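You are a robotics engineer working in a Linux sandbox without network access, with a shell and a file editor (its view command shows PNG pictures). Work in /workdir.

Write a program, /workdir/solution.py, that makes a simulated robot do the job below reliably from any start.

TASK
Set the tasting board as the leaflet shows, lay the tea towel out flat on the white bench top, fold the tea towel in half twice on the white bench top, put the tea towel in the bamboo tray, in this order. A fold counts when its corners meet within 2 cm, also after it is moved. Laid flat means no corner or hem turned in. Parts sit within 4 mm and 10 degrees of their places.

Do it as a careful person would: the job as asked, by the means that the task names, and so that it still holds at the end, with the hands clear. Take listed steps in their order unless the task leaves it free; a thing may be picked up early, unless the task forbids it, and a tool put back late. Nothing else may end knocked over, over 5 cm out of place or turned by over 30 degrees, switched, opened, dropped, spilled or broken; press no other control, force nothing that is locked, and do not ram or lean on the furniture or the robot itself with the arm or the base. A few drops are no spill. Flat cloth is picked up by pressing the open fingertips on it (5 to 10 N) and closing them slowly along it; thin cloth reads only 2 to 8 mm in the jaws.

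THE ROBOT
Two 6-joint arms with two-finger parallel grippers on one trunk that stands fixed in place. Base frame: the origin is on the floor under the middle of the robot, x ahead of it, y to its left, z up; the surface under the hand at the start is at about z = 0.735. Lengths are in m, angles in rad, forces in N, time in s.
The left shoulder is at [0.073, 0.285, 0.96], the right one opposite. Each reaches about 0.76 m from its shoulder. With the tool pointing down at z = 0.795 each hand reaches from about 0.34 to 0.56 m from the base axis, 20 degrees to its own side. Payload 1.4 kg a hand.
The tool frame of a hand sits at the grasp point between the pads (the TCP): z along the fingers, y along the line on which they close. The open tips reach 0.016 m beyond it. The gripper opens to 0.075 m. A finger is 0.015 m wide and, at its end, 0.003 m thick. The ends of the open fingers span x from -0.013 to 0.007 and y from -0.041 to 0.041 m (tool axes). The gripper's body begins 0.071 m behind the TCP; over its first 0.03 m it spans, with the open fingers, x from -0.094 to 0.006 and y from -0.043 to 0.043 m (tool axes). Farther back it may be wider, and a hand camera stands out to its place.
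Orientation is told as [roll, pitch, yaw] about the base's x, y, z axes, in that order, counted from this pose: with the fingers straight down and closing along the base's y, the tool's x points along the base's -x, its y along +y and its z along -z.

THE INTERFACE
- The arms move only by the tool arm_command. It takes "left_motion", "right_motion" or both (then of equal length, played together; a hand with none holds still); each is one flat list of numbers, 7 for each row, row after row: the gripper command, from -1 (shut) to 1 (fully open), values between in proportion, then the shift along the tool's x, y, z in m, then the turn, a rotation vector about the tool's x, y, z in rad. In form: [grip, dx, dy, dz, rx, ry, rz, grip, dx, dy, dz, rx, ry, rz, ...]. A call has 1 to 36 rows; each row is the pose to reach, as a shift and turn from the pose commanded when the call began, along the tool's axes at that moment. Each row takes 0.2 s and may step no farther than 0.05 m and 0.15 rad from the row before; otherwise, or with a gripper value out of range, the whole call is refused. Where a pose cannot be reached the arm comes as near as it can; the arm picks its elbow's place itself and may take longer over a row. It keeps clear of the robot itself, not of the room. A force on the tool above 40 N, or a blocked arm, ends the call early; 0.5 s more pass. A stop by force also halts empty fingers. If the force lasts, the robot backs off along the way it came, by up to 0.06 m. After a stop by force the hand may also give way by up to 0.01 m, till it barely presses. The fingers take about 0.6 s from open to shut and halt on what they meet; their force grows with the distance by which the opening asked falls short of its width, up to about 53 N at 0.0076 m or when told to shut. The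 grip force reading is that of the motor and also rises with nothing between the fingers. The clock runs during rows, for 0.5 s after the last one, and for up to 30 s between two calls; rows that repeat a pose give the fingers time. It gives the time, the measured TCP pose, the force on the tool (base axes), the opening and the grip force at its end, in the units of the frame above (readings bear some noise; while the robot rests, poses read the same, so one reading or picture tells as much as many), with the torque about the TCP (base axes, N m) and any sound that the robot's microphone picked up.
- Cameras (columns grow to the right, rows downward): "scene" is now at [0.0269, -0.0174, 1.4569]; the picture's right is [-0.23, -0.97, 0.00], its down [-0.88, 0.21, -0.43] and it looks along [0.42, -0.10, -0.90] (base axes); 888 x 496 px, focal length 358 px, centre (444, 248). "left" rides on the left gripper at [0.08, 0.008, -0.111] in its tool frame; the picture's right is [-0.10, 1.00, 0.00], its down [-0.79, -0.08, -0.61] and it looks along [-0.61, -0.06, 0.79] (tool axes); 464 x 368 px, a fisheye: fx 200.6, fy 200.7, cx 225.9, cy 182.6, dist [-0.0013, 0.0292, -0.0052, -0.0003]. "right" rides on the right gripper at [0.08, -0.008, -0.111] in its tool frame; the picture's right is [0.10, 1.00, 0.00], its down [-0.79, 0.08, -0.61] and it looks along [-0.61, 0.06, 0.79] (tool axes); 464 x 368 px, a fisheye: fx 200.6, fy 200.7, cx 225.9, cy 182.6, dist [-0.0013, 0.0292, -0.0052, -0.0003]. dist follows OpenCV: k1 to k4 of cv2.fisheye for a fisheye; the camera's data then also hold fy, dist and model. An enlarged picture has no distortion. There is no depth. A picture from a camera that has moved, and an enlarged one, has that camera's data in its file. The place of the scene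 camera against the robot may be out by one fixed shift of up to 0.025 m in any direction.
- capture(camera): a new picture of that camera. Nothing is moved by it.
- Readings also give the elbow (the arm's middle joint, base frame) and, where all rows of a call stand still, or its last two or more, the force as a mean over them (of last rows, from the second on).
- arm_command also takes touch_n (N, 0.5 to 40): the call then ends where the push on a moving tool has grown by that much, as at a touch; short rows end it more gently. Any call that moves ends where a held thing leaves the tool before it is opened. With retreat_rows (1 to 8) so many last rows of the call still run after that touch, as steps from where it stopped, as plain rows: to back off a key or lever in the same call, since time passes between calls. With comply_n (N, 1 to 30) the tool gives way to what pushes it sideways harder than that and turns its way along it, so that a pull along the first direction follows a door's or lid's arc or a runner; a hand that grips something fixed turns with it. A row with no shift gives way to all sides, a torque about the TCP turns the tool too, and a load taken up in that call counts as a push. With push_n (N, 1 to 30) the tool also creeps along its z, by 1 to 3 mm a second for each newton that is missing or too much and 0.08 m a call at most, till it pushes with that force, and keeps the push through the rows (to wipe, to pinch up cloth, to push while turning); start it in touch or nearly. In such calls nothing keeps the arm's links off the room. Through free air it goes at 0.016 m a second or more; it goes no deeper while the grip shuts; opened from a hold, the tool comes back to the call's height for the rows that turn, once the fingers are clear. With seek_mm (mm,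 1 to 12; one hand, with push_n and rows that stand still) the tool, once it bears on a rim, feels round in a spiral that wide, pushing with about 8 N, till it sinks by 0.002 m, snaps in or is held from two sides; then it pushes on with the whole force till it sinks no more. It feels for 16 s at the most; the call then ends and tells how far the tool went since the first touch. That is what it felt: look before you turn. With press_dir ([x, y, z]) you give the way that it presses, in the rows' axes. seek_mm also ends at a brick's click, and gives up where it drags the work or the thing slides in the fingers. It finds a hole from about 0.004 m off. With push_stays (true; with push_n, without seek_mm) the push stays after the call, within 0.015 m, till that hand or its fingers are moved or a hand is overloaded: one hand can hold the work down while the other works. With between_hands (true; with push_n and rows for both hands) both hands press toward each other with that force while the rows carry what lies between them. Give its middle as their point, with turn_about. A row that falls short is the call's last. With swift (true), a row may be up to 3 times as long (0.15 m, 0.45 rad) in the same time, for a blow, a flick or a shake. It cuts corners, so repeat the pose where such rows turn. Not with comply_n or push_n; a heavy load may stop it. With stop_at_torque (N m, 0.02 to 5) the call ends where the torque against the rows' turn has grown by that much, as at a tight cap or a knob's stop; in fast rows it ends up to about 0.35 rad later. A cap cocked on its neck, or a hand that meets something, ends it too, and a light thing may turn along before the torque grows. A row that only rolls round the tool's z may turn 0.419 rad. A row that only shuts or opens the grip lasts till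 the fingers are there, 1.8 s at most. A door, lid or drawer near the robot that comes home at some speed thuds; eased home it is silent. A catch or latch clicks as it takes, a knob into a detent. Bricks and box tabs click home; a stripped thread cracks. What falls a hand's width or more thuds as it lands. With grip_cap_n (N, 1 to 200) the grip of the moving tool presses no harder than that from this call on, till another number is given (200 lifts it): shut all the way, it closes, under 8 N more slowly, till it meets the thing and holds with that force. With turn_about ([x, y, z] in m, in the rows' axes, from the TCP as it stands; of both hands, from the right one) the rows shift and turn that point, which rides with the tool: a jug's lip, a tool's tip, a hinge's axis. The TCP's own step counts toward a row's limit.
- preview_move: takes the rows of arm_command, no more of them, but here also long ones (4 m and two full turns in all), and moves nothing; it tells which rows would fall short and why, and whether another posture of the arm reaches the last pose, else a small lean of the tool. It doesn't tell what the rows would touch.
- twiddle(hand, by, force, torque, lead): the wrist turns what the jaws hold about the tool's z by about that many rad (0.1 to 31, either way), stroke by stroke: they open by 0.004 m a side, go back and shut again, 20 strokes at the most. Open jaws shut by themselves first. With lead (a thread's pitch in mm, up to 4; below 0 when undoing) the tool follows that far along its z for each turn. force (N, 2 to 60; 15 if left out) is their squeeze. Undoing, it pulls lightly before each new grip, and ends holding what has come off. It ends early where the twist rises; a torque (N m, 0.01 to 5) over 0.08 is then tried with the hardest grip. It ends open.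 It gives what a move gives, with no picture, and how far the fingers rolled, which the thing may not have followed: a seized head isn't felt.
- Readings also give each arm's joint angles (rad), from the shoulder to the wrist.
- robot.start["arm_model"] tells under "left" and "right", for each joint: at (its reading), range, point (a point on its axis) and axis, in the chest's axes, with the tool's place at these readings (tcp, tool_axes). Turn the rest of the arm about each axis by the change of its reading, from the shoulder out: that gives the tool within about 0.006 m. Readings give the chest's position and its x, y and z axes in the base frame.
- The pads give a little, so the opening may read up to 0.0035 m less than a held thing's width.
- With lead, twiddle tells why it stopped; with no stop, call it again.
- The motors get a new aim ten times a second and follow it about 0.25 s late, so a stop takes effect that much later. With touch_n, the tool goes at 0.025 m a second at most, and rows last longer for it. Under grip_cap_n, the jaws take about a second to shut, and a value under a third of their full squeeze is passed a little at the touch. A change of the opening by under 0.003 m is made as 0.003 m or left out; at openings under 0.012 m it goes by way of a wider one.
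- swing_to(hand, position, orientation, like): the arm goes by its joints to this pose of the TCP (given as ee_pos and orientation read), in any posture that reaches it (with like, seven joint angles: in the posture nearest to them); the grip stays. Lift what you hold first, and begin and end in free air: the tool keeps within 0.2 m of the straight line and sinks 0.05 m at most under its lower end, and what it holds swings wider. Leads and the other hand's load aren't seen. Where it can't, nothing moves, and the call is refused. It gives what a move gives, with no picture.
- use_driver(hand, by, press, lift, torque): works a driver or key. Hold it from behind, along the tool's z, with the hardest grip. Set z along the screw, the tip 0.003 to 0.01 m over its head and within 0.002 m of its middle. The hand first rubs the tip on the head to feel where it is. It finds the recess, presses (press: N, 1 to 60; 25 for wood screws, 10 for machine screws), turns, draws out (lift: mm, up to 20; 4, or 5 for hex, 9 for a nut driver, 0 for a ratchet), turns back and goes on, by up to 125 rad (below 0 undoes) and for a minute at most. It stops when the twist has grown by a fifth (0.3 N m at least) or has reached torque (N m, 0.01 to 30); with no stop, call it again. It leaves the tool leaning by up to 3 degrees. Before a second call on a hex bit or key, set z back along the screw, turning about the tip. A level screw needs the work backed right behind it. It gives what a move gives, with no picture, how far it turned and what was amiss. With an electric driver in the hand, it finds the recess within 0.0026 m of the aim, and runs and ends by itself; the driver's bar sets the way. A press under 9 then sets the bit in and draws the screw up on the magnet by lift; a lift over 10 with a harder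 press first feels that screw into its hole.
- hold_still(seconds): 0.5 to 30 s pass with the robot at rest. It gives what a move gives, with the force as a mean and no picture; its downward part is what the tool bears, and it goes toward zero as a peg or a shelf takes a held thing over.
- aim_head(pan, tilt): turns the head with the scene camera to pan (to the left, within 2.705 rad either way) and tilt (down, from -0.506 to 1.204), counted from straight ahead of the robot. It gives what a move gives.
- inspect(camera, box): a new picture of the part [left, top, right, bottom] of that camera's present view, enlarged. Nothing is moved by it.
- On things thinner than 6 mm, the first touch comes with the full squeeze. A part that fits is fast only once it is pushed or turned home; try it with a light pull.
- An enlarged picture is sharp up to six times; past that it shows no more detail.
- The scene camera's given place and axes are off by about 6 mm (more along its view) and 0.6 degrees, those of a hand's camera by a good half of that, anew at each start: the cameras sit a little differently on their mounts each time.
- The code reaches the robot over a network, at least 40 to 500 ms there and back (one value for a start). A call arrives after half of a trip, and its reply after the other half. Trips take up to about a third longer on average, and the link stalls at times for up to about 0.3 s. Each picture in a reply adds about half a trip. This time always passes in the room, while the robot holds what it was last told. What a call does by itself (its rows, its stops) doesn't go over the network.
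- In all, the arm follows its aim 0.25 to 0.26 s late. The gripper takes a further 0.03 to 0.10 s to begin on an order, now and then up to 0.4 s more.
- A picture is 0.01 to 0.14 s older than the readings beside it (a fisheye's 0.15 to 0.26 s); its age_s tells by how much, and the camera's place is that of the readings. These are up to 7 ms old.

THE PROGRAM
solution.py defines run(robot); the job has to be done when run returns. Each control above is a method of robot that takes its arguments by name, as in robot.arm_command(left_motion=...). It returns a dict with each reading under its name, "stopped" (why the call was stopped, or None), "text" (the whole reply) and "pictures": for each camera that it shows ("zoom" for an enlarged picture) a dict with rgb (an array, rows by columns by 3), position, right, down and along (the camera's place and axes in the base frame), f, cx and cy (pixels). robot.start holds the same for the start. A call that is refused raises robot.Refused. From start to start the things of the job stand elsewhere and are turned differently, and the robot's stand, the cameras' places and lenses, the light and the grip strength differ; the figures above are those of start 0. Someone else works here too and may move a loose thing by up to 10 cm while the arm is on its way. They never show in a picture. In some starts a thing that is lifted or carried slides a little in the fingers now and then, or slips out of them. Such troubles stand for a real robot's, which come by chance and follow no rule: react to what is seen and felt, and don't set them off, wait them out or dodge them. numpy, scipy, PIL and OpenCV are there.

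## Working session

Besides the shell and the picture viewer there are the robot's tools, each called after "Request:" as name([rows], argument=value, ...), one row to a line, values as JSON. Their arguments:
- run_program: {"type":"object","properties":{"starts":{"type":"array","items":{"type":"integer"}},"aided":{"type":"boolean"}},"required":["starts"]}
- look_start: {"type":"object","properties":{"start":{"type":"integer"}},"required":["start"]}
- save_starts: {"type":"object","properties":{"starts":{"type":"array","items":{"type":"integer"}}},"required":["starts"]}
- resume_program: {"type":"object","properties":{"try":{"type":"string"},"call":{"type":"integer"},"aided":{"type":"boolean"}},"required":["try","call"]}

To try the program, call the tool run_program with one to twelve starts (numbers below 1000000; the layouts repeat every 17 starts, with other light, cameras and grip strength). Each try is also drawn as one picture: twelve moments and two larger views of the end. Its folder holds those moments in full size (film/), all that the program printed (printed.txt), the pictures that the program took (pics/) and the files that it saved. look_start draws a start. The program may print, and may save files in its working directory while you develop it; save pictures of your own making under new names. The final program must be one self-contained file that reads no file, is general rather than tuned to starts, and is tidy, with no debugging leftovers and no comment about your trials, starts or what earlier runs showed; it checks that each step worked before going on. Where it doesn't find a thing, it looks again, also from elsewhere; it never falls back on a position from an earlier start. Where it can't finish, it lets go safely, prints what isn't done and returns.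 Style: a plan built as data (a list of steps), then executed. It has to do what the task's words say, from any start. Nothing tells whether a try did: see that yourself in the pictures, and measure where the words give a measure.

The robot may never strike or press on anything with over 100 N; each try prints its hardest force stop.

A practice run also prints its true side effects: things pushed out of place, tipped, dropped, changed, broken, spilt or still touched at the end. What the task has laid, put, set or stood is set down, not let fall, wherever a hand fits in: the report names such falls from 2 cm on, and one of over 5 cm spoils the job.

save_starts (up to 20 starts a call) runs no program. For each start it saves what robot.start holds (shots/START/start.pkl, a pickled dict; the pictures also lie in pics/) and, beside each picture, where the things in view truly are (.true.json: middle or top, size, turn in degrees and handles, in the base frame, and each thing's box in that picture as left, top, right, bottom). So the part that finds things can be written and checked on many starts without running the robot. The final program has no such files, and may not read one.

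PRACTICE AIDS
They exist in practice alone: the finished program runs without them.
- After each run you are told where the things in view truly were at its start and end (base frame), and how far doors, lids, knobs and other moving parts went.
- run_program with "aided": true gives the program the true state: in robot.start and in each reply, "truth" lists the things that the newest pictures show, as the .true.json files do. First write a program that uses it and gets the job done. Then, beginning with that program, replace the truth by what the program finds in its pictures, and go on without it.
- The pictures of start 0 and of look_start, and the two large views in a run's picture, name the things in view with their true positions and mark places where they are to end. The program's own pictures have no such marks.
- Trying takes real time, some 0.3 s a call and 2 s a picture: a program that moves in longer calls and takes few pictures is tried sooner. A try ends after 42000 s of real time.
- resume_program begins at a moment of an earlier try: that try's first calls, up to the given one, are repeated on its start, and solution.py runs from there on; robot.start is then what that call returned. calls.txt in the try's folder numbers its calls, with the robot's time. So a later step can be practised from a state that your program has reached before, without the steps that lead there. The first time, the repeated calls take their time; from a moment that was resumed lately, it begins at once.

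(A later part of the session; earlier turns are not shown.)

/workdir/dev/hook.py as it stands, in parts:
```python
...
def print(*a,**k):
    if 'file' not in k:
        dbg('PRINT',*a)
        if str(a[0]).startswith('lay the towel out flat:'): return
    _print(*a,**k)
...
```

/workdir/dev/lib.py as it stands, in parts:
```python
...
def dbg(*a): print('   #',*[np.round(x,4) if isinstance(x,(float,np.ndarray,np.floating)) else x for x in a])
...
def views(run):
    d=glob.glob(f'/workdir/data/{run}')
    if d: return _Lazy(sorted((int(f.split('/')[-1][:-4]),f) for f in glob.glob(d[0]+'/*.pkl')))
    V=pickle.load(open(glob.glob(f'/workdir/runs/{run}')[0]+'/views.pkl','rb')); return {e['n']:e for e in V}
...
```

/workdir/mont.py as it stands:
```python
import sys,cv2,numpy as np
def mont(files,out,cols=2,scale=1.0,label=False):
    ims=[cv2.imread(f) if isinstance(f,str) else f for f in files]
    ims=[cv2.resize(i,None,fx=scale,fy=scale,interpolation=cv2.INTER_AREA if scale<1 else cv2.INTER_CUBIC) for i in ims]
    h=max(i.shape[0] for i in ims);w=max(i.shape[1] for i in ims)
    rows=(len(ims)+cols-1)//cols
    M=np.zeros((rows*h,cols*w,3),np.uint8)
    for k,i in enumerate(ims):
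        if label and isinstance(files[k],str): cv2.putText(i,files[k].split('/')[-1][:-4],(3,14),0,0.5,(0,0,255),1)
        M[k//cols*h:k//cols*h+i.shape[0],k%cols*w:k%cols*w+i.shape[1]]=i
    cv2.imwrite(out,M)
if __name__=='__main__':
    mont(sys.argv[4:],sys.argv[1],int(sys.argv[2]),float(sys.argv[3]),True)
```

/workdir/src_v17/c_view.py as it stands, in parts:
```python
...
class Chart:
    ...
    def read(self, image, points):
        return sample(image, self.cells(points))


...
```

```bash
cd /workdir; cat src/i_hands.py
```

```text
# ---------------------------------------------------------------- holding cloth

LAYER = 0.0018  # what a pinched layer reads in the jaws
BACK = 0.006  # how far a pinch goes back inward as it is set down
SLIP = 1.05  # how much farther the fingers turn than the towel that they press on
TAUT = 0.008  # how far a hand that walks out to a corner leads its fingers, so that it pushes no wrinkle in
LOWEST_VIEW = 0.055  # a camera nearer to the bench than this sees the towel too nearly edge-on
MOST_STRAY = 0.022  # a sighting that puts a hand farther than this from its usual offset is mistaken
HOLDING_BALLS = hand_balls(0.02)
CLOTH_LEANS = (0.0, 0.12, 0.25, 0.38, 0.5, 0.62, 0.72, 0.8)
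MORE_DIP = (0.0, -0.04, 0.03)  # for the first, second and third try at a pinch

# A place to pinch: the spot between the open fingertips, the way from the inner finger to the outer one, the opening,
# what a turn from the best way costs, how much farther inward the hand stands when it is shut, the angle by which the
# outer finger is the lower one, the opening at which the fingers stop pressing, and the range of layers for a good hold.
Nip = namedtuple("Nip", "spot way opening cost slide dip gathered bite", defaults=(0.0, 0.0, 0.0, 0.0, (0.35, np.inf)))
Pinch = namedtuple("Pinch", "ease nip tool")


def tips_at(point, R):
    """The tool's pose with the lowest edge of its fingertips at a point."""
    return Pose(np.asarray(point, float) - tips_of(Pose(np.zeros(3), R)), R)


def tips_of(pose):
    return pose([0.0065 * np.clip(-4 * pose.R[2, 0], -1, 1), 0, TIP])


def when_shut(nip, tool):
    return tool.shifted(at(-nip.slide * nip.way, 0))


def pinch_options(job, room, hand, nips):
    """The ways for a hand to pinch at one of these nips, the best first."""
    balls, options = hand_balls(nips[0].opening), []
    for nip, half, lean in itertools.product(nips, (0, np.pi), CLOTH_LEANS):
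        yaw, dip = wrap(bearing(nip.way) + np.pi / 2 + half), nip.dip + (nip.dip > 0) * MORE_DIP[job.misses[hand] % 3]
        tool = tips_at(at(nip.spot, BENCH_Z + 0.001), rot(at(dip * across(nip.way), 0)) @ tool_axes(yaw, lean))
        reach = min(job.rig.slack(hand, tool), job.rig.slack(hand, when_shut(nip, tool)) if nip.slide else np.inf)
        reach = min(reach, job.rig.slack(hand, tool.shifted(0.05 * UP)) + 0.15) / 0.6 if reach > 0 else 0.0
        clear = room.gap(tool, balls) / 0.012 if reach > 0 else 0.0
        if clear > 0.1:
            cost = 0.4 * lean ** 2 + nip.cost + 0.12 * abs(wrap(yaw - facing_out(hand, nip.spot)))
            cost += sum(0.3 for who, tried in job.failed
                        if who == hand and norm(tried.p - tool.p) < 0.015 and norm(rotvec(tried.R.T @ tool.R)) < 0.2)
            options.append(Pinch(min(reach, clear, 1.0) - cost, nip, tool))
    return sorted(options, key=lambda option: -option.ease)


def plan_pinches(job, nips, tray_open=False, spare=0.0):
    """The best pinches among these nips (by hand) that leave the arms room for each other; None if there are none."""
    if not all(nips.values()):
        return None
    room, balls = Room(job.blocks(tray_open=tray_open)), hand_balls(0.05)
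    options = [pinch_options(job, room, hand, each)[:24] for hand, each in nips.items()]
    best = (-np.inf, None)
    for choice in sorted(itertools.product(*options), key=lambda pinches: -sum(each.ease for each in pinches)):
        ease, pinches = sum(each.ease for each in choice), dict(zip(nips, choice))
        if ease <= best[0]:
            break
        gap = 1.0 if len(choice) == 1 else job.rig.gap({hand: each.tool for hand, each in pinches.items()}, balls) - spare
        if 0.004 < gap < 1 and choice[0].nip.slide:
            gap = min(gap, job.rig.gap({hand: when_shut(each.nip, each.tool) for hand, each in pinches.items()}, HOLDING_BALLS))
        if gap > 0.004:
            best = max(best, (ease - 30 * max(0.025 - gap, 0), pinches), key=lambda option: option[0])
    return best[1]


def ease_of(pinches):
    return min(each.ease for each in pinches.values()) if pinches else -9.0


def can_pinch(job, pinches):
    """Whether the robot would bring the hands to these pinches and let them press."""
    return job.rig.can_go({hand: job.way_to(hand, each.tool) + [each.tool.shifted(by * UP) for by in (0.04, 0.0, -0.02)]
                           for hand, each in pinches.items()})


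def checked_pinches(job, nips, **options):
    """The best pinches among these nips that the robot would make; None if there are none."""
    for _ in range(4):
        pinches = plan_pinches(job, nips, **options)
        if not pinches or can_pinch(job, pinches):
            return pinches
        alone = [hand for hand, each in pinches.items() if not can_pinch(job, {hand: each})]
        job.failed += [(hand, pinches[hand].tool) for hand in alone or pinches]
    return None


def easiest_pinch(job, nips, **options):
    """The best pinch among these nips for either hand, with the other one out of the way; None if there is none."""
    hands = sorted(SIDES, key=lambda hand: -ease_of(plan_pinches(job, {hand: nips}, **options)))
    for hand in hands:
        job.park([OTHER[hand]])
        pinches = checked_pinches(job, {hand: nips}, **options)
        if pinches:
            return pinches
    return None


def camera_height(tool):
    return tool([0.08, 0, -0.111])[2] - BENCH_Z


def lies_low(job, cloth):
    """Whether the towel is folded or nearly spread out, and not in a heap."""
    return bool(job.folds) or cloth.area > 0.7 * TOWEL_SIDE ** 2


def sight_cloth(job, hand, cloth, spot, shift, tilt=0.0):
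    """Sets a hand right by the towel's outline round a spot, as both cameras see it; a flat towel also tells its tilt."""
    if camera_height(job.rig.pose(hand)) < LOWEST_VIEW:
        return
    reach, tilt = (0.32, tilt) if lies_low(job, cloth) else (0.08, 0.0)
    view, edge, known = job.hand_view(hand), cloth.edge_near(spot, reach), upright(at(spot, cloth.chart.z))
    hidden = job.finger_mask(hand, view) + opened((view.light < 0.3) & ~is_cloth(view), 2)
    fit = fit_pose([view], lambda eye, _: [edge], known, [*shift, tilt, tilt, 0.015], [0.014, 0.009, 0.005, 0.003],
                   [hidden], near=0.002)
    dbg("cloth seen", hand, (fit.pose.p - known.p) * 1e3, np.degrees(rotvec(fit.pose.R)), fit.share)
    if fit.share > 0.45 and norm((job.stray(hand) + known.p - fit.pose.p)[:2]) < MOST_STRAY:
        job.rig.register(hand, [view], fit.pose, known)
        job.twists[hand] += [job.rig.twist[hand]] * (tilt > 0)
        job.rig.twist[hand] = np.median(job.twists[hand], 0)


def find_fingertip(view, clouds, expected):
    """How far a fingertip stands from where it is thought to be in a picture from above, and how well it shows.

    The hand is given as clouds of points round its parts, that finger first."""
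    tip = clouds[0][:4].mean(0)
    chart = Chart(tip, 0.05, 0.0005, tip[2])
    finger, hand = (chart.draw(view, view.covered(parts, 0)) > 0.5 for parts in (clouds[:1], clouds))
    near = norm(chart.points - tip) < 0.016
    inside, around = finger & near, ~hand & near
    if not inside.any() or around.sum() < 0.42 * near.sum():
        return np.zeros(3), 0.0
    brightest = min(np.percentile(chart.draw(view, view.light)[finger], 40) + 0.22, 0.6)
    dark = chart.draw(view, (view.teal < 0.78 * np.percentile(view.teal, 90)) & (view.light < brightest) & ~is_wood(view))
    score = cv2.filter2D(dark, -1, inside / inside.sum() - around / around.sum())
    stray = norm((chart.points - tip - expected)[..., :2]) / MOST_STRAY
    column, row = cv2.minMaxLoc(score - 0.3 * stray ** 2)[3]
    return at(chart.place([column, row]) - tip[:2], 0), score[row, column] * (stray[row, column] < 1)


def sight_tips(job, hand):
    """Sets a hand right by its nearer fingertip as the scene camera sees it; False if that doesn't show."""
    rig, tool = job.rig, job.rig.pose(hand)
    fingers = [tool(cloud) for cloud in finger_clouds(rig.width(hand) - 0.002)]  # the rim mirrors the towel
    finger = min(fingers, key=lambda each: norm(each[0] - job.scene.pose.p))
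    body = tool(list(itertools.product((-0.094, 0.006), (-0.043, 0.043), (-0.071, -0.1))))
    view = rig.zoom("scene", job.scene, finger[0] + 0.06 * np.concatenate([np.eye(3), -np.eye(3)]))
    shift, score = find_fingertip(view, [finger, body], -job.stray(hand))
    dbg("tip seen", hand, shift * 1e3, score, (job.stray(hand) + shift) * 1e3)
    if score > 0.7:
        rig.offset[hand] = rig.offset[hand] + shift
    return score > 0.7


def sight_close(job, hand, cloth, spot, height_slack):
    """Sets a hand right that is close over the towel."""
    if not (lies_low(job, cloth) and sight_tips(job, hand)):
        sight_cloth(job, hand, cloth, spot, [0.005, 0.005, height_slack])


def push_on(rig, ways, **options):
    """Moves hands through poses, going on where the robot stops because cloth has left the fingers."""
    for _ in range(4):
        try:
            return rig.move(ways, **options)
        except Stopped as stop:
            if "left the" not in str(stop):
                raise
        hand, way = next(iter(ways.items()))
        passed = np.argmin([norm(pose.p - rig.pose(hand).p) for pose in way])
        ways = {hand: way[min(passed + 1, len(way) - 1):] for hand, way in ways.items()}
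        options["pace"] = np.min(options.get("pace", 0.03))
    raise Trouble("the cloth keeps catching on the fingers")


def sweep(rig, shifts, opening, rows):
    """Opens or shuts fingers that press on the cloth while the hands shift along it."""
    starts, done = {hand: (rig.reading(hand), rig.lead(hand), rig.opening[hand]) for hand in shifts}, 0
    for _ in range(4):
        try:
            return rig.play(rig.spaced({
                hand: [(rig.ahead(hand, pose.shifted(share * at(shifts[hand], 0)), lead), width + share * (opening - width))
                       for share in np.arange(done + 1, rows + 1) / rows] for hand, (pose, lead, width) in starts.items()}))
        except Stopped as stop:
            if "left the" not in str(stop):
                raise
        share = min((rig.width(hand) - width) / (opening - width or 1.0) for hand, (_, _, width) in starts.items())
        done = int(np.clip(share * rows, done, rows - 1))
    raise Trouble("the cloth keeps catching on the fingers")


def come_over(job, cloth, pinches):
    """Brings hands over their pinches, and sets them right by the towel."""
    rig = job.rig
    opening = max(each.nip.opening for each in pinches.values())
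    for hand in pinches:
        rig.offset[hand] = rig.offset[hand] - job.stray(hand)
    job.come_to({hand: drawn_in(rig, hand, each.tool.shifted(max(0.035, 0.095 - camera_height(each.tool)) * UP), 0.05)
                 for hand, each in pinches.items()}, opening)
    for hand, each in pinches.items():
        if each.nip.opening < opening:
            rig.grip([hand], each.nip.opening)
        sight_cloth(job, hand, cloth, each.nip.spot, [0.007, 0.007, 0.003], 0.01)


def press_on(job, cloth, pinches, force, within, layers=1):
    """Sets the fingertips down on the towel by eye, within so much of their spots, and presses."""
    rig = job.rig
    come_over(job, cloth, pinches)
    push_on(rig, {hand: [each.tool.shifted(0.018 * UP)] for hand, each in pinches.items()}, pace=0.012)
    for hand, each in pinches.items():
        spot, tool, bias = each.nip.spot, each.tool.shifted(0.001 * (layers - 1) * UP), np.zeros(3)
        for more in (2, 1, 0):
            for _ in range(4):
                rig.settle(hand, tool.shifted(bias + (0.006 + 0.002 * layers) * UP))
                sight_close(job, hand, cloth, spot, 0.002)
                dbg("hover", hand, (rig.pose(hand).p - tool.p - bias) * 1e3)
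                if norm((rig.pose(hand).p - tool.p - bias)[:2]) < within:
                    break
            rig.settle(hand, rig.pose(hand).at_height(tool.p[2]), sink=True, press=force)
            sunk = tool.p[2] - rig.pose(hand).p[2]
            if rig.state[hand + "_contact_force"][2] > 4:
                rig.offset[hand] = rig.offset[hand] + sunk * UP
            sight_close(job, hand, cloth, spot, 0.0005)
            miss = at(rig.pose(hand).p - tool.p, 0)
            dbg("pressed", hand, sunk * 1e3, (rig.pose(hand).p - tool.p) * 1e3, rig.state[hand + "_contact_force"])
            if not more or abs(miss[:2] @ each.nip.way) < 1.2 * within and norm(miss) < 2 * within:
                break
            bias = bias - 0.5 * miss
            push_on(rig, {hand: [rig.pose(hand).shifted(0.008 * UP)]})
    dbg("TRUE", "pressed")


def pinch(job, cloth, pinches, force, within, layers=1):
    """Presses the open fingertips on the towel, shuts them along it and lifts them a little."""
    rig = job.rig
    job.failed += [(hand, each.tool) for hand, each in pinches.items()]
    press_on(job, cloth, pinches, force, within, layers)
    slides = {hand: each.nip.slide * each.nip.way for hand, each in pinches.items()}
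    job.outer = {hand: np.sign(each.tool.R[:2, 1] @ each.nip.way) for hand, each in pinches.items() if each.nip.slide}
    gathered = min(each.nip.gathered for each in pinches.values())
    sweep(rig, {hand: -slide for hand, slide in slides.items()}, gathered, 12)
    if gathered:
        dbg("TRUE", "gathered", [job.hand_view(h) and 0 for h in pinches])
        push_on(rig, {hand: [rig.pose(hand)] for hand in pinches}, opening=0.0)
    rig.grip(pinches, 0.0, rows=2, grip_cap_n=200)
    dbg("TRUE", "shut")
    for hand in pinches:
        job.misses[hand] = (job.misses[hand] + 1) * (rig.width(hand) < 0.35 * LAYER)
    if not all(each.nip.bite[0] < rig.width(hand) / LAYER < each.nip.bite[1] for hand, each in pinches.items()):
        if gathered:
            push_on(rig, {hand: [rig.pose(hand)] for hand in pinches}, press=0.6 * force)
        sweep(rig, {hand: 1.2 * slide for hand, slide in slides.items()}, max(each.nip.opening for each in pinches.values()), 8)
        dbg("TRUE", "undone")
        lift_off(job, pinches)
        raise Trouble("the fingers didn't get a good hold of the towel")
    job.turned_over = False
    for hand in pinches:
        job.offsets[hand].append(rig.offset[hand])
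    haul(job, {hand: [rig.pose(hand).shifted(0.015 * UP)] for hand in pinches}, pace=0.008)
    dbg("TRUE", "lifted")
    del job.failed[-len(pinches):]


def haul(job, ways, **options):
    """Moves hands that hold the towel, and checks that they still do."""
    push_on(job.rig, ways, **options)
    if min(job.rig.width(hand) for hand in ways) < 0.35 * LAYER:
        raise Trouble("the fingers don't hold the towel")


HOLDING_TRIALS = sorted((abs(tilt) + 2 * abs(turn), tilt, turn)
                        for tilt in np.arange(-4, 12) * 0.12 for turn in np.arange(-5, 6) * 0.25)


def holding_at(job, room, hand, point, R):
    """The strain and the pose of a hand with its fingertips at a point and axes as like R as the arm can have them."""
    now, out, best = job.rig.pose(hand), facing_out(hand, point), (np.inf, None)
    axis, rolled = -at(across(heading(out)), 0), wrap(tool_yaw(now) - facing_out(hand, now.p))
    rolled += wrap(tool_yaw(Pose(point, R)) - out - rolled)
    too_far = rolled - np.clip(rolled, -2.2, 2.2)  # the wrist can't roll on round the back
    for cost, tilt, turn in HOLDING_TRIALS:
        if cost >= best[0]:
            break
        pose = tips_at(point, rot(axis * tilt) @ rot(UP * (turn - too_far)) @ R)
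        cost += 3 * max(0.5 - job.rig.slack(hand, pose), 0)
        if cost < best[0]:
            low = (pose(HOLDING_BALLS[:, :3])[:, 2] - HOLDING_BALLS[:, 3])[HOLDING_BALLS[:, 2] < -0.04].min()
            cost += 150 * (max(0.012 - room.gap(pose, HOLDING_BALLS), 0) + max(BENCH_Z + 0.014 - low, 0))
            best = min(best, (cost, pose), key=lambda option: option[0])
    return best[0] + 2 * abs(too_far), best[1]


def along(job, points, axes):
    """Ways (by hand) for fingertips that go through points, with axes like these."""
    room = Room(job.blocks(tray_open=True))
    return {hand: [holding_at(job, room, hand, point, axes[hand])[1] for point in points[hand]] for hand in points}


def release(job, slides, opening):
    """Opens the fingers as they slide on, and lifts them clear."""
    rig = job.rig
    push_on(rig, {hand: [rig.pose(hand).shifted(at(slide, 0))] for hand, slide in slides.items()}, opening=opening, pace=0.008)
    rig.grip(slides, opening, rows=2)
    dbg("TRUE", "opened")
    lift_off(job, slides)


def lift_off(job, hands, opening=None):
    rig, job.outer = job.rig, {}
    up = {hand: job.over(hand, rig.pose(hand), rig.pose(hand).p[2] + 0.05, 0.02) for hand in hands}
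    push_on(rig, {hand: [up[hand], aside] for hand, aside in job.parted(up).items()}, opening=opening, pace=0.015)


def free_stroke(job, hand, shift, opening):
    """As much of a level shift as a hand has room and reach for."""
    room, balls, pose = Room(job.blocks(tray_open=True)), hand_balls(opening), job.rig.pose(hand)
    return next((by for by in np.linspace(at(shift, 0), 0, 12)
                 if room.gap(pose.shifted(by), balls) > 0.004 and job.rig.slack(hand, pose.shifted(by)) > 0), np.zeros(3))


def smooth_out(job, hands, opening, onward):
    """Undoes the pinches: presses them on the bench and opens the fingers as they stroke outward and draw the towel on."""
    rig = job.rig
    outward = {hand: job.outer[hand] * unit(rig.pose(hand).R[:2, 1]) for hand in hands}
    down = {hand: rig.pose(hand).shifted(at(-BACK * way, BENCH_Z + 0.001 - tips_of(rig.pose(hand))[2]))
            for hand, way in outward.items()}
    rig.move({hand: [pose] for hand, pose in down.items()}, pace=0.007, then_press=5.0)
    dbg("TRUE", "down")
    sweep(rig, {hand: free_stroke(job, hand, (opening / 2 + BACK + 0.004) * way + onward, opening)
                for hand, way in outward.items()}, opening, 8)
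    dbg("TRUE", "opened")
    lift_off(job, outward)


def upper_side(pose):
    """The way from the lower finger of a tilted hand to the upper one."""
    return pose.R[:, 1] * np.clip(pose.R[2, 1] / 0.2, -1, 1)


def slip_out(job, hands, steps, opening):
    """Lifts the upper finger of tilted hands off the towel and draws the lower one out from under it, by these steps."""
    rig = job.rig
    push_on(rig, {hand: [rig.pose(hand).shifted(upper_side(rig.pose(hand)) * opening / 2)] for hand in hands},
            opening=opening, pace=0.004)
    rig.grip(hands, opening, rows=3)
    dbg("TRUE", "opened")
    poses = {hand: rig.pose(hand) for hand in hands}
    push_on(rig, along(job, {hand: tips_of(pose) + np.array(steps) for hand, pose in poses.items()},
                       {hand: pose.R for hand, pose in poses.items()}), pace=0.01)
    dbg("TRUE", "out")
    lift_off(job, hands, 1.5 * opening)


def sliding_way(tool, middle, shift, turn):
    """The poses that shift a tool, then turn it about the towel's middle; both at once would tip it onto one finger."""
    shares = ((0.5, 0.0), (1.0, 0.0), (1.0, 0.25), (1.0, 0.5), (1.0, 0.75), (1.0, 1.0))
    return [upright(at(middle + moved * shift, 0), turned * SLIP * turn) @ tool.shifted(at(-middle, 0)) for moved, turned in shares]


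def slide_towel(job, cloth, layers, turn, goal):
    """Presses the open fingertips on the towel's middle, slides that to a goal and turns it; or by half, if need be."""
    rig, room, balls, box = job.rig, Room(job.blocks(tray_open=True)), hand_balls(FULL_OPENING), cloth.box()
    middle, long = cloth.core(0.03), np.argmax(sides_of(box))
    nips = [Nip(middle, heading(bearing(box[long - 3] - box[long]) + angle), FULL_OPENING, 0.3 * abs(angle))
            for angle in np.arange(-1, 3) * np.pi / 4]
    options = []
    for hand in SIDES:
        for each, share in itertools.product(pinch_options(job, room, hand, nips), (1.0, 0.5)):
            way = sliding_way(each.tool, middle, share * (goal - cloth.middle), share * turn)
            ease = min(min(rig.slack(hand, pose) / 0.6, room.gap(pose, balls) / 0.012) for pose in way)
            options.append((min(ease, 1.0) + each.ease + 3 * share if ease > 0 else -np.inf, hand, each, way, share * turn))
    ease, hand, each, way, turn = max(options, key=lambda option: option[0], default=[-np.inf] * 5)
    if ease == -np.inf:
        raise Trouble("the towel's middle is out of reach")
    dbg("slide", hand, ease, turn, middle, way[-1].p, tool_yaw(each.tool))
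    press_on(job, cloth, {hand: each}, 7.0, 0.012, layers)
    for poses, force in ((way[:2], 6.0), (way[2:], 12.0)):
        push_on(rig, {hand: [pose.at_height(rig.pose(hand).p[2]) for pose in poses]}, pace=0.01, turn=0.08, press=force)
        dbg("TRUE", "slid", rig.state[hand + "_contact_force"], rig.state[hand + "_moment"])
    lift_off(job, [hand])
    job.folds, job.turned_over = [heading(bearing(way) + turn) for way in job.folds], False


def walk_fingers(job, hand, level, tip, way, stances):
    """Takes a hand that presses on the towel through stances on the way out to a corner's tip.

    A stance is the hand's dip from its level axes, which it takes first, and how far the two fingers are from the tip."""
    rig = job.rig
    for (_, *before), (dip, *after) in zip(stances, stances[1:]):
        for inner, outer in (before, after):
            middle = at(tip - ((inner + outer) / 2 - TAUT) * way, tips_of(rig.pose(hand))[2])
            push_on(rig, {hand: [tips_at(middle, rot(at(dip * across(way), 0)) @ level)]},
                    opening=inner - outer, pace=0.004, turn=0.05, press=9.0)
        dbg("TRUE", "stance", inner, outer, 1e3 * ((tip - tips_of(rig.pose(hand))[:2]) @ way - (inner + outer) / 2))
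```

```bash
cd /workdir; cat src/j_towel.py
```

```text
# ---------------------------------------------------------------- laying the towel out flat

INSET = 0.011  # how far inside the towel's edge the fingertips stand
CORNER_OPENINGS, HEM_OPENING = (0.041, 0.048), 0.043
CORNER_DIP, HEM_DIP = 0.015, 0.025  # how much the hand tilts so that the finger which gathers the cloth bears on it
STRIP = 0.024  # how far from the hem the outer fingers stand when the towel is taken by it
SWEEP = 0.07  # the pace at which a hanging hem meets the bench, so that it bends away behind even if it is curled
SKIM = 0.06  # how much the hand tilts so that the finger which irons a corner passes just over the towel
ARCH_SPANS, ARCH = (0.024, 0.031, 0.038, 0.045), 0.0055  # the openings from which the fingers arch a corner, and by how much
RIDGE = 0.004  # how much more a hem may fall short once it has been pulled out as far as it goes
HIGHEST_TIPS = np.array([0.012, 0.018, 0.018, 0.012])  # a near corner that stands higher would hook under in the fold
SPLAY = 0.028  # how far the fingers go inward as they come down on a raised hem
DRAW_ON = 0.015  # how far the towel is drawn on as it is let go
LEAST_APART = 0.16  # how far the hands keep apart while the towel hangs from them
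FAR_SIDE, NEAR_SIDE = 1, 3


def look_at_towel(job, layers=1):
    view = job.survey()
    points = cloth_points(view, job.bench)
    close = job.rig.zoom("scene", view, np.concatenate([points + 0.03 * way for way in (*np.eye(3), *-np.eye(3))]))
    dbg("TRUE", "look")
    return Cloth(close, points, BENCH_Z + 0.001 * layers)


def border_of(corners):
    return np.concatenate([np.linspace(a, b, 6, endpoint=False) for a, b in zip(corners, np.roll(corners, -1, 0))])


def choose_place(job):
    """The pose for the flat towel that has the most room round it and its corners in easy reach."""
    room, half = Room(job.blocks()), TOWEL_SIDE / 2
    rim = border_of(SQUARE * half)
    run_up = np.linspace([half + 0.07, -half], [half + 0.07, half], 6)

    def cost(place):
        border, corners = place(lifted(rim, 0.0)), place(lifted(SQUARE * half, 0.0))
        reach = norm((corners - [shoulder(hand) for hand in ("right", "right", "left", "left")])[:, :2])
        shortfalls = [0.08 - room.distance(border).min(), 0.04 - room.distance(place(lifted(run_up, 0.0))).min(),
                      0.06 + beyond_edge(job.bench, BENCH_HALF, corners).max(), 0.3 - corners[:, 0].min(),
                      reach.max() - 0.52, 0.1 * abs(place.yaw)]
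        return np.maximum(shortfalls, 0) ** 2 @ [1.5, 0.5, 2, 1, 1, 1]

    best = min((upright([x, y, BENCH_Z], yaw) for x in np.arange(0.36, 0.52, 0.01) for y in np.arange(-0.2, 0.4, 0.015)
                for yaw in np.arange(-4, 5) * 0.1), key=cost)
    if room.distance(best(lifted(rim, 0.0))).min() < 0:
        raise Undone("there is no room for the flat towel where both hands reach it")
    return best


def corner_nips(cloth, opening, point, along_edge, along_side):
    """The nips with the outer finger in a corner, from the directions of the edge to be held and of the other one."""
    outer, nips, side = cloth.inset(point, INSET), [], np.sign(cross(along_edge, along_side))
    for angle in np.arange(-1, 8) * np.pi / 12 + 0.05:
        inward = heading(bearing(along_edge) + side * angle)
        if cloth.depth_at(outer + np.outer([0.5, 1], opening * inward)).min() > 0.6 * INSET:
            nips.append(Nip(outer + opening / 2 * inward, -inward, opening, 0.9 * abs(angle - np.pi / 4), opening / 2, CORNER_DIP))
    return nips


def on_creases(job, cloth, *corners):
    """On how many of the towel's likely creases these corners lie together."""
    return sum(min((corner.point - cloth.middle) @ way for corner in corners) > 0.02
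               for way, area in job.creases if cloth.area < area)


def pair_worth(job, cloth, a, b):
    """How likely two corners, b next along the outline from a, are the ends of one hem."""
    apart = norm(a.point - b.point)
    length = min(apart / TOWEL_SIDE, 1.0) if apart < 1.12 * TOWEL_SIDE else 0.3
    trust = (a.trust + 0.1) * (b.trust + 0.1) * 0.1 ** on_creases(job, cloth, a, b)
    return trust * length / (1 + min(cloth.bow(a, b) / 0.04, 1.5))


def choose_corners(job, cloth, opening, doubt):
    """Pinches at the two corners that promise to open the towel most; None if no two are in reach.

    Doubt mixes the choice up."""
    corners = [corner._replace(trust=corner.trust * math.exp(doubt * job.chance.normal())) for corner in cloth.corners()]
    pairs = sorted(itertools.permutations(corners, 2), key=lambda pair: -pair_worth(job, cloth, *pair))
    best = (0.0, None)
    for a, b in pairs[:14]:
        worth = pair_worth(job, cloth, a, b)
        if worth < best[0]:
            break
        nips = [corner_nips(cloth, opening, a.point, a.ahead, a.back), corner_nips(cloth, opening, b.point, b.back, b.ahead)]
        for hands, edge in ((("left", "right"), a.point - b.point), (("right", "left"), b.point - a.point)):
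            turn = abs(wrap(bearing(edge) - np.pi / 2))
            pinches = plan_pinches(job, dict(zip(hands, nips))) if turn < 1.75 else None
            merit = worth * np.clip(ease_of(pinches) + 0.5 - 0.25 * turn, 0.05, 1.0)
            if pinches and merit > best[0] and can_pinch(job, pinches):
                best = (merit, pinches, a.trust, b.trust)
    dbg("pair", best[0], *best[2:], *[(h, p.nip.spot.round(3).tolist(), round(tool_yaw(p.tool), 2), round(p.ease, 2)) for h, p in (best[1] or {}).items()])
    return best[1]


def shake_out(job, cloth, layers):
    """Lifts the towel with one hand, by a loose corner if it can, and trails it down across its place."""
    place, room, opening = job.place, Room(job.blocks(tray_open=True)), max(CORNER_OPENINGS)
    nips = [nip._replace(cost=nip.cost + 0.5 * (1 - corner.trust) + 0.6 * on_creases(job, cloth, corner))
            for corner in cloth.corners() for nip in corner_nips(cloth, opening, corner.point, corner.ahead, corner.back)]
    nips += [Nip(cloth.core(0.04), heading(angle), opening, 1.5, opening / 2, CORNER_DIP) for angle in np.arange(4) * np.pi / 4]
    pinches = easiest_pinch(job, nips, tray_open=True)
    if not pinches:
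        raise Trouble("no hand reaches the towel")
    pinch(job, cloth, pinches, 7.0, 0.005, layers)
    job.creases, job.mended = [], {}
    (hand, (_, nip, tool)), = pinches.items()
    way, out = job.outer[hand] * place.R[:2, 1], facing_out(hand, nip.spot)
    turn, top = wrap(tool_yaw(tool) - out) + wrap(out - place.yaw), place.p[:2] - 0.14 * way
    steps = [(nip.spot + share * (top - nip.spot), rise, (1 - share) * turn)
             for share, rise in ((0.0, 0.1), (0.15, 0.25), (0.55, 0.36), (1.0, 0.38))]
    steps += [(top + by * way, rise, 0.0) for by, rise in ((0.14, 0.19), (0.24, 0.05), (0.27, 0.02))]
    haul(job, {hand: [holding_at(job, room, hand, at(point, BENCH_Z + rise), tool_axes(place.yaw + angle, 0.1))[1]
                      for point, rise, angle in steps]})
    dbg("TRUE", "laid")
    smooth_out(job, [hand], opening, DRAW_ON * way)


def held_edge(points):
    """The middle between the hands' points, and the way from the right one to the left one."""
    return (points["left"] + points["right"]) / 2, (points["left"] - points["right"])[:2]


def side_by_side(job, middles, edge, axes):
    """Ways for the hands that hold the ends of an edge; they turn toward parallel where they would come too close."""
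    room, ways = Room(job.blocks(tray_open=True)), {hand: [] for hand in SIDES}
    toe = {hand: wrap(bearing(R[:, 1]) - bearing(edge)) for hand, R in axes.items()}
    for middle in middles:
        trials = ({hand: holding_at(job, room, hand, middle + side / 2 * at(edge, 0), rot(-UP * share * toe[hand]) @ axes[hand])[1]
                   for hand, side in SIDES.items()} for share in np.arange(7) * 0.25)
        tried = []
        for poses in trials:
            tried.append((job.rig.gap(poses, HOLDING_BALLS), poses))
            if tried[-1][0] > 0.028:
                break
        for hand, pose in max(tried, key=lambda trial: trial[0])[1].items():
            ways[hand].append(pose)
    return ways


def lift_by_edge(job, pinches, high, turn):
    """Lifts the held edge till its middle is at a point, turning it on the way; gives the hands' axes there."""
    middle, edge = held_edge({hand: tips_of(job.rig.pose(hand)) for hand in SIDES})
    ways = {hand: [] for hand in SIDES}
    for share, rise in ((0.05, 0.25), (0.25, 0.6), (0.6, 0.9), (1.0, 1.0)):
        spin, point = rot(UP * turn * share), middle + (high - middle) * [share, share, rise]
        apart = max(norm(edge), min(norm(edge) + 0.12 * rise, LEAST_APART))
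        step = side_by_side(job, [point], spin @ at(apart * unit(edge), 0), {hand: spin @ pinches[hand].tool.R for hand in SIDES})
        ways = {hand: way + step[hand] for hand, way in ways.items()}
    haul(job, ways)
    return {hand: way[-1].R for hand, way in ways.items()}


def hang_up(job, cloth, pinches):
    """Lifts the towel by two corners and stretches it between them over its place.

    Gives the turn that this took, and how far the hands are apart."""
    rig, place = job.rig, job.place
    pinch(job, cloth, pinches, 7.0, 0.005)
    job.creases, job.mended = [], {}
    _, edge = held_edge({hand: tips_of(rig.pose(hand)) for hand in SIDES})
    turn, high = wrap(bearing(place.R[:, 1]) - bearing(edge)), at(place.p, BENCH_Z + 1.08 * TOWEL_SIDE)
    axes, apart = lift_by_edge(job, pinches, high, turn), max(norm(edge), LEAST_APART)
    for wanted in np.arange(apart + 0.012, 1.4 * TOWEL_SIDE, 0.02):
        haul(job, side_by_side(job, [high], wanted * place.R[:, 1], axes), pace=0.01)
        apart = norm(tips_of(rig.pose("left")) - tips_of(rig.pose("right")))
        if wanted - apart > 0.012:
            break
    dbg("TRUE", "hung", apart)
    return turn, max(apart - 0.003, LEAST_APART)


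def trail_down(job, pinches, turn, apart, goal, way, length):
    """Lays the hanging towel down, going this way, till the fingertips are at a goal with so much of it behind them."""
    room, end = Room(job.blocks()), goal[2] - BENCH_Z
    axes = {hand: rot(UP * turn) @ tool_axes(tool_yaw(pinches[hand].tool), 0.1) for hand in SIDES}
    for run_up in length + np.arange(0.065, 0.01, -0.01):
        steps = ((run_up, length + 0.035), (run_up - 0.1, length - 0.035), (0.45 * length + 0.01, 0.45 * length + 0.01),
                 (0.04, end + 0.015), (0.0, end))
        ways = side_by_side(job, [at(goal - back * way, BENCH_Z + rise) for back, rise in steps], apart * job.place.R[:, 1], axes)
        if min(room.gap(poses[0], HOLDING_BALLS) for poses in ways.values()) > 0.012:
            break
    haul(job, {hand: poses[:1] for hand, poses in ways.items()}, pace=0.02)
    job.rig.grip(SIDES, 0.0, rows=5)
    dbg("TRUE", "ready", [job.rig.pose(h).R[:, 2].round(2).tolist() for h in SIDES])
    haul(job, {hand: poses[1:] for hand, poses in ways.items()}, pace=[SWEEP, 0.045, 0.035, 0.02], turn=0.25)
    dbg("TRUE", "laid")


def lay_out(job, cloth, pinches, inset):
    """Lifts the towel by two corners, so far inside them, and lays it down again with the same face up."""
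    middle, edge = held_edge({hand: each.nip.spot for hand, each in pinches.items()})
    way, opening = job.place.R[:, 0] * np.sign(cross(edge, cloth.middle - middle)), pinches["left"].nip.opening
    turn, apart = hang_up(job, cloth, pinches)
    outward = np.mean([rot(UP * turn) @ at(each.nip.way, 0) for each in pinches.values()], 0)
    length = TOWEL_SIDE - inset - opening * np.clip(outward @ way, 0, 1)
    goal = job.place.p + (length - TOWEL_SIDE / 2 - DRAW_ON) * way + (inset + 0.004 + BACK) * UP
    trail_down(job, pinches, turn, apart, goal, way, length)
    smooth_out(job, SIDES, opening, DRAW_ON * way[:2])
    job.creases = [(way[:2], 1.15 * cloth.area)]


def hem_pinches(job, cloth, square):
    """Pinches at both ends of the near hem that close across it, and how far the outer fingers are from it."""
    middles, hem = middles_of(square), unit(square[3] - square[0])
    out = unit(middles[NEAR_SIDE] - middles[FAR_SIDE])
    for inset in (STRIP, STRIP + 0.014):
        spot = cloth.edge_toward(square.mean(0), out) - (inset + HEM_OPENING / 2) * out
        reach = {hand: min(norm(cloth.edge_toward(finger, side * hem) - finger)
                           for finger in spot + np.outer([-0.5, 0.5], HEM_OPENING * out)) for hand, side in SIDES.items()}
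        nips = {hand: [Nip(spot + (reach[hand] - by) * side * hem, out, HEM_OPENING, 15 * (by - INSET), HEM_OPENING / 2, HEM_DIP)
                       for by in (INSET, INSET + 0.015)] for hand, side in SIDES.items()}
        pinches = checked_pinches(job, nips) if min(reach.values()) > 0.11 else None
        if pinches:
            return pinches, inset
    return None, None


def turn_over(job, cloth, pinches, inset):
    """Lifts the towel by its near hem and lays it down the other way up, so that what was tucked under lies on top."""
    way, length = job.place.R[:, 0], TOWEL_SIDE - inset - HEM_OPENING
    near = job.place(lifted(SQUARE[[0, 3]] * TOWEL_SIDE / 2, 0.0))
    closer = np.clip(min(-0.01 - beyond_edge(job.bench, BENCH_HALF, near).max(), near[:, 0].min() - 0.255), 0, 0.06)
    goal = job.place.p + (length - TOWEL_SIDE / 2 - closer) * way + 0.009 * UP
    trail_down(job, pinches, *hang_up(job, cloth, pinches), goal, way, length)
    release(job, {hand: 0.02 * way for hand in SIDES}, 0.02)
    job.turned_over = True


def iron(job, cloth, gap, layers=1):
    """Takes the curl out of a corner.

    One finger pins the towel while the other strokes out over the corner, in steps; at each it arches the cloth a little."""
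    wide, narrow, pin = 0.07, 0.013, max(0.06, 2.2 * gap.cut + 0.02)
    pinches = easiest_pinch(job, [Nip(gap.point - (pin - wide / 2) * way, way, wide, abs(angle), (wide - narrow) / 2, -SKIM)
                                  for angle in (-0.4, -0.2, 0.0, 0.2, 0.4) for way in [heading(bearing(gap.way) + angle)]])
    for hand, (ease, nip, tool) in (pinches or {}).items():
        start = nip._replace(spot=nip.spot - nip.slide * nip.way, opening=narrow)
        press_on(job, cloth, {hand: Pinch(ease, start, when_shut(nip, tool))}, 7.0, 0.003, layers)
        stroked = max(0.018, pin - wide)
        foot = stroked + ARCH_SPANS[0]
        stances = [(-SKIM, pin, pin - narrow), (-SKIM, pin, stroked), (SKIM, foot, stroked), (0.0, foot, stroked + ARCH)]
        for span in ARCH_SPANS[1:]:
            stances += [(-1.5 * SKIM, foot, foot - span), (0.0, foot, foot - span + ARCH)]
        walk_fingers(job, hand, rot(at(SKIM * across(nip.way), 0)) @ tool.R, gap.point, nip.way, stances)
        lift_off(job, [hand])


def pull_hem(job, cloth, gap):
    """Pins the towel with one hand; the other comes down on a raised hem with an inward stroke that splays it, and pulls."""
    rig, out, hem = job.rig, at(gap.way, 0), across(gap.way)
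    crest = job.scene.on_level(job.scene.project(at(gap.point - gap.size * gap.way, BENCH_Z)), BENCH_Z + 0.012)[:2]
    half = ((gap.point - crest) @ gap.way + SPLAY - 0.012) / 2
    pull = [Nip(crest + (half - SPLAY) * gap.way, hem, FULL_OPENING)]
    pin = [Nip(gap.point - 0.26 * gap.way + aside * hem, heading(bearing(hem) + angle), FULL_OPENING, 0.2 * abs(angle) + 4 * abs(aside))
           for aside in np.arange(-3, 4) * 0.03 for angle in (-0.6, 0.0, 0.6) if abs((gap.point - cloth.middle) @ hem + aside) < 0.1]
    puller = max(SIDES, key=lambda hand: ease_of(plan_pinches(job, {hand: pull, OTHER[hand]: pin}, spare=half)))
    pinches = checked_pinches(job, {puller: pull, OTHER[puller]: pin}, spare=half)
    if not pinches:
        return
    down = {hand: each.tool.shifted(-half * out * (hand == puller)) for hand, each in pinches.items()}
    come_over(job, cloth, pinches)
    for hand in SIDES:
        above = down[hand].shifted(0.021 * UP + SPLAY * out * (hand == puller))
        push_on(rig, {hand: [above]}, pace=0.012)
        sight_close(job, hand, cloth, pinches[hand].nip.spot, 0.002)
        rig.settle(hand, above)
    dbg("TRUE", "above", puller, (rig.pose(puller).p - down[puller].p) * 1e3)
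    push_on(rig, {hand: [pose] for hand, pose in down.items()}, pace=0.004, then_press=7.0)
    dbg("TRUE", "splayed", (rig.pose(puller).p - down[puller].p) * 1e3)
    push_on(rig, {puller: [rig.pose(puller).shifted(free_stroke(job, puller, 2 * half * gap.way, FULL_OPENING))]},
            pace=0.005, press=7.0)
    dbg("TRUE", "pulled", (rig.pose(puller).p - down[puller].p) * 1e3, 2e3 * half, [rig.state[h + "_contact_force"] for h in SIDES])
    lift_off(job, SIDES)


def flaws_among(gaps, leeway):
    """By the number of a gap that tells of a corner or a hem that is turned in: how large the flaw is."""
    corners = {number: gap.cut for number, gap in enumerate(gaps[:4]) if gap.cut > 0.0085 + leeway / 4 or gap.size > 0.02 + leeway}
    return corners | {number: gap.size for number, gap in enumerate(gaps) if number >= 4 and gap.size > 0.01 + leeway}


def corner_heights(job, cloth, square):
    """How high the hands' cameras show the corners' tips to stand."""
    pinches = checked_pinches(job, crease_nips(FIRST_FOLD, middles_of(square)[[0, 2]]))
    if not pinches:
        return np.zeros(4)
    come_over(job, cloth, pinches)
    right, left = job.hand_view("right"), job.hand_view("left")
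    heights = np.array([cloth.tip_height(corner, view) for corner, view in zip(square, (right, right, left, left))])
    dbg("HEIGHTS", heights * 1e3, square.round(3).tolist())
    return heights


def mend(job, cloth, gaps, flaws, tries):
    """Pulls out a hem or irons a corner, so many times or while that gains; False if there is nothing to try."""
    for number, size in sorted(flaws.items(), key=lambda flaw: (flaw[0] < 4, -flaw[1])):
        before = job.mended.setdefault(number, [])
        if 0.008 < size < 0.042 and (len(before) < tries or size < min(before) - 0.004):
            before.append(size)
            dbg("MEND", number, size)
            (iron if number < 4 else pull_hem)(job, cloth, gaps[number])
            return True
    return False


def lay_anew(job, cloth, square):
    """Lifts the towel and lays it down again: by a hem if its square is known, else by two corners, else by one."""
    on_tray = job.tray and np.mean(beyond_edge(job.tray, TRAY_HALF, lifted(cloth.line, BENCH_Z)) < 0) > 0.4
    setbacks = 6 if on_tray or len(job.creases) > 1 else job.setbacks % 7
    job.lays, job.setbacks = job.lays + 1, job.setbacks + 1
    pinches, inset = hem_pinches(job, cloth, square) if square is not None and setbacks < 3 else (None, None)
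    if pinches:
        dbg("LAY", "lay_out" if job.turned_over else "turn_over", inset)
        (lay_out if job.turned_over else turn_over)(job, cloth, pinches, inset)
    elif setbacks < 6 and (pinches := choose_corners(job, cloth, CORNER_OPENINGS[job.lays % 2], 0.1 * min(job.lays - 1, 4))):
        dbg("LAY", "lay_out", INSET)
        lay_out(job, cloth, pinches, INSET)
    else:
        dbg("LAY", "shake", on_tray)
        shake_out(job, cloth, 8 if on_tray else 2)
    job.setbacks = 0


def spread(job):
    """Lays the towel out flat: by two corners till it is open, then by a hem, over and back, till nothing is turned in."""
    for hand in SIDES:
        tune(job, hand)
    job.creases, job.folds = [(way, 0.75 * TOWEL_SIDE ** 2) for way in job.folds] or job.creases, []
    while job.has_time():
        cloth, job.place, turned = look_at_towel(job), choose_place(job), job.turned_over
        if cloth.area < (0.65 if turned else 0.8) * TOWEL_SIDE ** 2:
            lay_anew(job, cloth, None)
            continue
        square, leeway = cloth.square(job.place.yaw, FAR_SIDE if turned else None), min(0.0002 * job.lays, 0.004)
        gaps = cloth.gaps(square)
        dbg("GAPS", turned, *[f"{g.size * 1e3:.0f}/{g.cut * 1e3:.0f}" for g in gaps[:4]], *["|" + ",".join(f"{g.size * 1e3:.0f}" for g in gaps[k:k + 3]) for k in (4, 7, 10, 13)], cloth.area / TOWEL_SIDE ** 2)
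        flaws = {number: size for number, size in flaws_among(gaps, leeway).items() if number in (0, 3) or not turned}
        worst = max(gap.size for gap in gaps)
        if (worst < 0.05 or turned) and mend(job, cloth, gaps, flaws, 1):
            continue
        if not turned and not flaws_among(gaps, leeway + RIDGE):
            heights = corner_heights(job, cloth, square)
            if mend(job, cloth, gaps, {number: height for number, height in enumerate(heights) if height > 0.009}, 2):
                continue
            if (heights < HIGHEST_TIPS + leeway).all():
                job.creases, job.lays, job.curled_end = [], 0, 1.0 if heights[1] > heights[2] else -1.0
                return
        lay_anew(job, cloth, square if worst < (0.11 if turned else 0.06) else None)
    raise Undone("the towel doesn't come out flat")


def pull_square(job):
    """Pulls the flat towel out along its shorter diagonal, since wrinkles across that would skew the folds."""
    rig, cloth = job.rig, look_at_towel(job)
    tips = np.array([gap.point for gap in cloth.gaps(cloth.square(job.place.yaw))[:4]])
    lengths = norm(tips[2:] - tips[:2])
    right, left = tips[np.argmin(lengths)::2]
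    outward = {"left": unit(left - right), "right": unit(right - left)}
    nips = {hand: [Nip(tip - inset * way, heading(bearing(way) + angle), HEM_OPENING, 10 * inset + 0.2 * abs(math.cos(angle)))
                   for inset in (0.045, 0.07) for angle in np.arange(4) * np.pi / 4]
            for (hand, way), tip in zip(outward.items(), (left, right))}
    pinches = checked_pinches(job, nips) if np.ptp(lengths) > 0.008 else None
    dbg("DIAGONALS", lengths, bool(pinches))
    if pinches:
        press_on(job, cloth, pinches, 7.0, 0.008)
        push_on(rig, {hand: [rig.pose(hand).shifted(free_stroke(job, hand, 0.025 * way, HEM_OPENING))]
                      for hand, way in outward.items()}, pace=0.005, press=7.0)
        dbg("TRUE", "stretched")
        lift_off(job, SIDES)


def put_cloth_down(job, hands):
    """Lowers whatever these hands still hold of the towel onto the bench, and lets it go."""
    rig = job.rig
    holding = [hand for hand in hands if rig.width(hand) > 0.35 * LAYER and rig.pose(hand).p[2] > BENCH_Z + 0.05]
    if len(holding) == 1:
        empty = OTHER[holding[0]]
        rig.grip([empty], 0.036)
        job.park([empty])
    if holding:
        tips = {hand: tips_of(rig.pose(hand)) for hand in holding}
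        middle = sum(tips.values()) / len(tips)
        over = at(job.place.p + 0.05 * job.place.R[:, 0], max(middle[2], BENCH_Z + 0.1))
        down = at(job.place.p - 0.07 * job.place.R[:, 0], BENCH_Z + 0.02)
        points = {hand: [p + at(tip - middle, 0) for p in (over, (over + down) / 2, down)] for hand, tip in tips.items()}
        push_on(rig, along(job, points, {hand: tool_axes(tool_yaw(rig.pose(hand)), 0.1) for hand in holding}))
    holding = holding or hands
    if all(hand in job.outer and rig.pose(hand).p[2] < BENCH_Z + 0.06 for hand in holding):
        smooth_out(job, holding, HEM_OPENING, np.zeros(2))
    else:
        release(job, {hand: np.zeros(2) for hand in holding}, 0.036)
```

```bash
cd /workdir/dev; grep -n "TRAY\|STEP check the towel" ../runs/072_start270/dbg.txt | head; cat > q1.py <<'E'
from lib import *
import lib
V=views('072_start270')
import re
L=open('/workdir/runs/072_start270/dbg.txt').read().splitlines()
for i,l in enumerate(L):
    if 'FOLDED 2' in l: print(l[:150])
E
python3 q1.py | head; sed -n 1,80p hook.py
```

```text
838:1237 1784.5 STEP check the towel in the tray
842:1241 1788.5 TRAY [[-0.084, 0.071], [-0.085, -0.085], [0.068, -0.086], [0.07, 0.07]]
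1800:2630 3917.4 STEP check the towel in the tray
1804:2634 3921.6 TRAY [[-0.081, -0.075], [0.076, -0.08], [0.081, 0.072], [-0.075, 0.078]]
 657  869.4 FOLDED 2 [0.15  0.158 0.159 0.156] [0.163 0.16  0.163 0.16 ] [0.007 0.005 0.018 0.01 ] 0.2821
 689  916.0 FOLDED 2 [0.148 0.157 0.162 0.156] [0.162 0.161 0.162 0.161] [0.007 0.003 0.02  0.01 ] 0.2816
 705  946.6 FOLDED 2 [0.148 0.155 0.158 0.153] [0.157 0.16  0.157 0.16 ] [0.003 0.001 0.02  0.005] 0.2754
 708  946.6 FOLDED 2 [0.148 0.155 0.158 0.153] [0.156 0.159 0.156 0.159] [0.003 0.001 0.02  0.005] 0.2753
 733  982.8 FOLDED 2 [0.147 0.156 0.158 0.153] [0.157 0.159 0.157 0.159] [0.003 0.001 0.021 0.006] 0.2759
 758 1017.4 FOLDED 2 [0.147 0.156 0.158 0.153] [0.157 0.159 0.157 0.159] [0.003 0.001 0.021 0.006] 0.2755
 783 1052.6 FOLDED 2 [0.148 0.156 0.157 0.151] [0.159 0.156 0.159 0.156] [0.002 0.001 0.021 0.005] 0.275
1120 1601.7 FOLDED 2 [0.148 0.158 0.149 0.149] [0.15 0.16 0.15 0.16] [0.006 0.003 0.011 0.004] 0.2676
1152 1649.9 FOLDED 2 [0.148 0.154 0.151 0.154] [0.152 0.16  0.152 0.16 ] [0.006 0.002 0.013 0.005] 0.269
1172 1685.4 FOLDED 2 [0.147 0.156 0.152 0.152] [0.153 0.156 0.153 0.156] [0.002 0.006 0.01  0.004] 0.2703
import time as _time, pickle as _pickle, traceback as _tb
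np.set_printoptions(precision=3,suppress=True,linewidth=200)
_log=open('dbg.txt','w'); _S=dict(n=0,rig=None,t0=_time.time())
import os as _os
_D='/workdir/data/'+_os.path.basename(_os.getcwd()); _os.makedirs(_D,exist_ok=True); _cf=open(_D+'/calls.pks','wb')
def _towel():
    t=[x for x in _S.get('truth') or [] if x['name']=='tea towel' and 'own_corners' in x]; return t[0] if t else None
def dbg(*a):
    if a and isinstance(a[0],str) and a[0]=='TRUE':
        t=_towel(); r=_S['rig']
        if not t: return
        C=np.array(t['own_corners']); _S.setdefault('marks',[]).append(dict(n=_S['n'],tag=a[1],C=C,open=t.get('lies_open'),top=t['top_z'],tools={h:tuple(r.pose(h)) for h in SIDES},w={h:r.width(h) for h in SIDES}))
        a=a+(t.get('lies_open'),t['top_z'],(C*1000).round().astype(int).tolist(),*[(h[0],(tips_of(r.pose(h))*1000).round().astype(int).tolist(),round(r.width(h)*1000,1)) for h in SIDES if r.pose(h).p[0]>0.1])
    r=_S['rig']; t=r.state.get('clock',0) if r else 0
    print(f"{_S['n']:4d} {t:6.1f}",*[np.round(x,4) if isinstance(x,(float,np.ndarray,np.floating)) else x for x in a],file=_log,flush=True)
_call=Rig.call
def _c(self,tool,**k):
    _S['rig']=self; r=_call(self,tool,**k); _S['n']+=1
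    if _S['n']==1: _S['t0']=_time.time()
    if tool=='arm_command':
        _pickle.dump(dict(n=_S['n'],k=k,aim={h:tuple(self.aim[h]) for h in SIDES},st={a:b for a,b in r.items() if a not in('pictures','truth')}),_cf); _cf.flush()
        if r['stopped'] or 'out of reach' in r['text']: dbg('STOP',(r['stopped'] or '')[:80],*[(h[0],self.pose(h).p.round(3).tolist(),r[h+'_contact_force']) for h in SIDES],'gap %.3f'%arms_gap({h:self.reading(h) for h in SIDES},hand_balls(0.03)))
    if r.get('truth') is not None: _S['truth']=r['truth']
    return r
Rig.call=_c
_view=Rig.view
def _v(self,camera,picture,white=None):
    v=_view(self,camera,picture,white)
    _pickle.dump(dict(n=_S['n'],cam=camera,pic={k:(cv2.imencode('.png',x)[1] if k=='rgb' else x) for k,x in picture.items()},white=v.white,pose=tuple(v.pose),truth=_S.get('truth'),tools={h:tuple(self.pose(h)) for h in SIDES},state={k:x for k,x in self.state.items() if k not in('pictures','text','truth','arm_model')}),open(f"{_D}/{_S['n']}.pkl",'wb'))
    return v
Rig.view=_v
_print=print
def print(*a,**k):
    if 'file' not in k:
        dbg('PRINT',*a)
        if str(a[0]).startswith('lay the towel out flat:'): return
    _print(*a,**k)
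_run=run
def run(robot):
    try: globals().get('main',_run)(robot)
    except Exception:
        dbg(_tb.format_exc()); _print(_tb.format_exc()[-600:])
    finally:
        _pickle.dump(_S.get('marks',[]),open('marks.pkl','wb')); _print('real',int(_time.time()-_S['t0']),'clock',_S['rig'].state.get('clock'),'calls',_S['n'])
```

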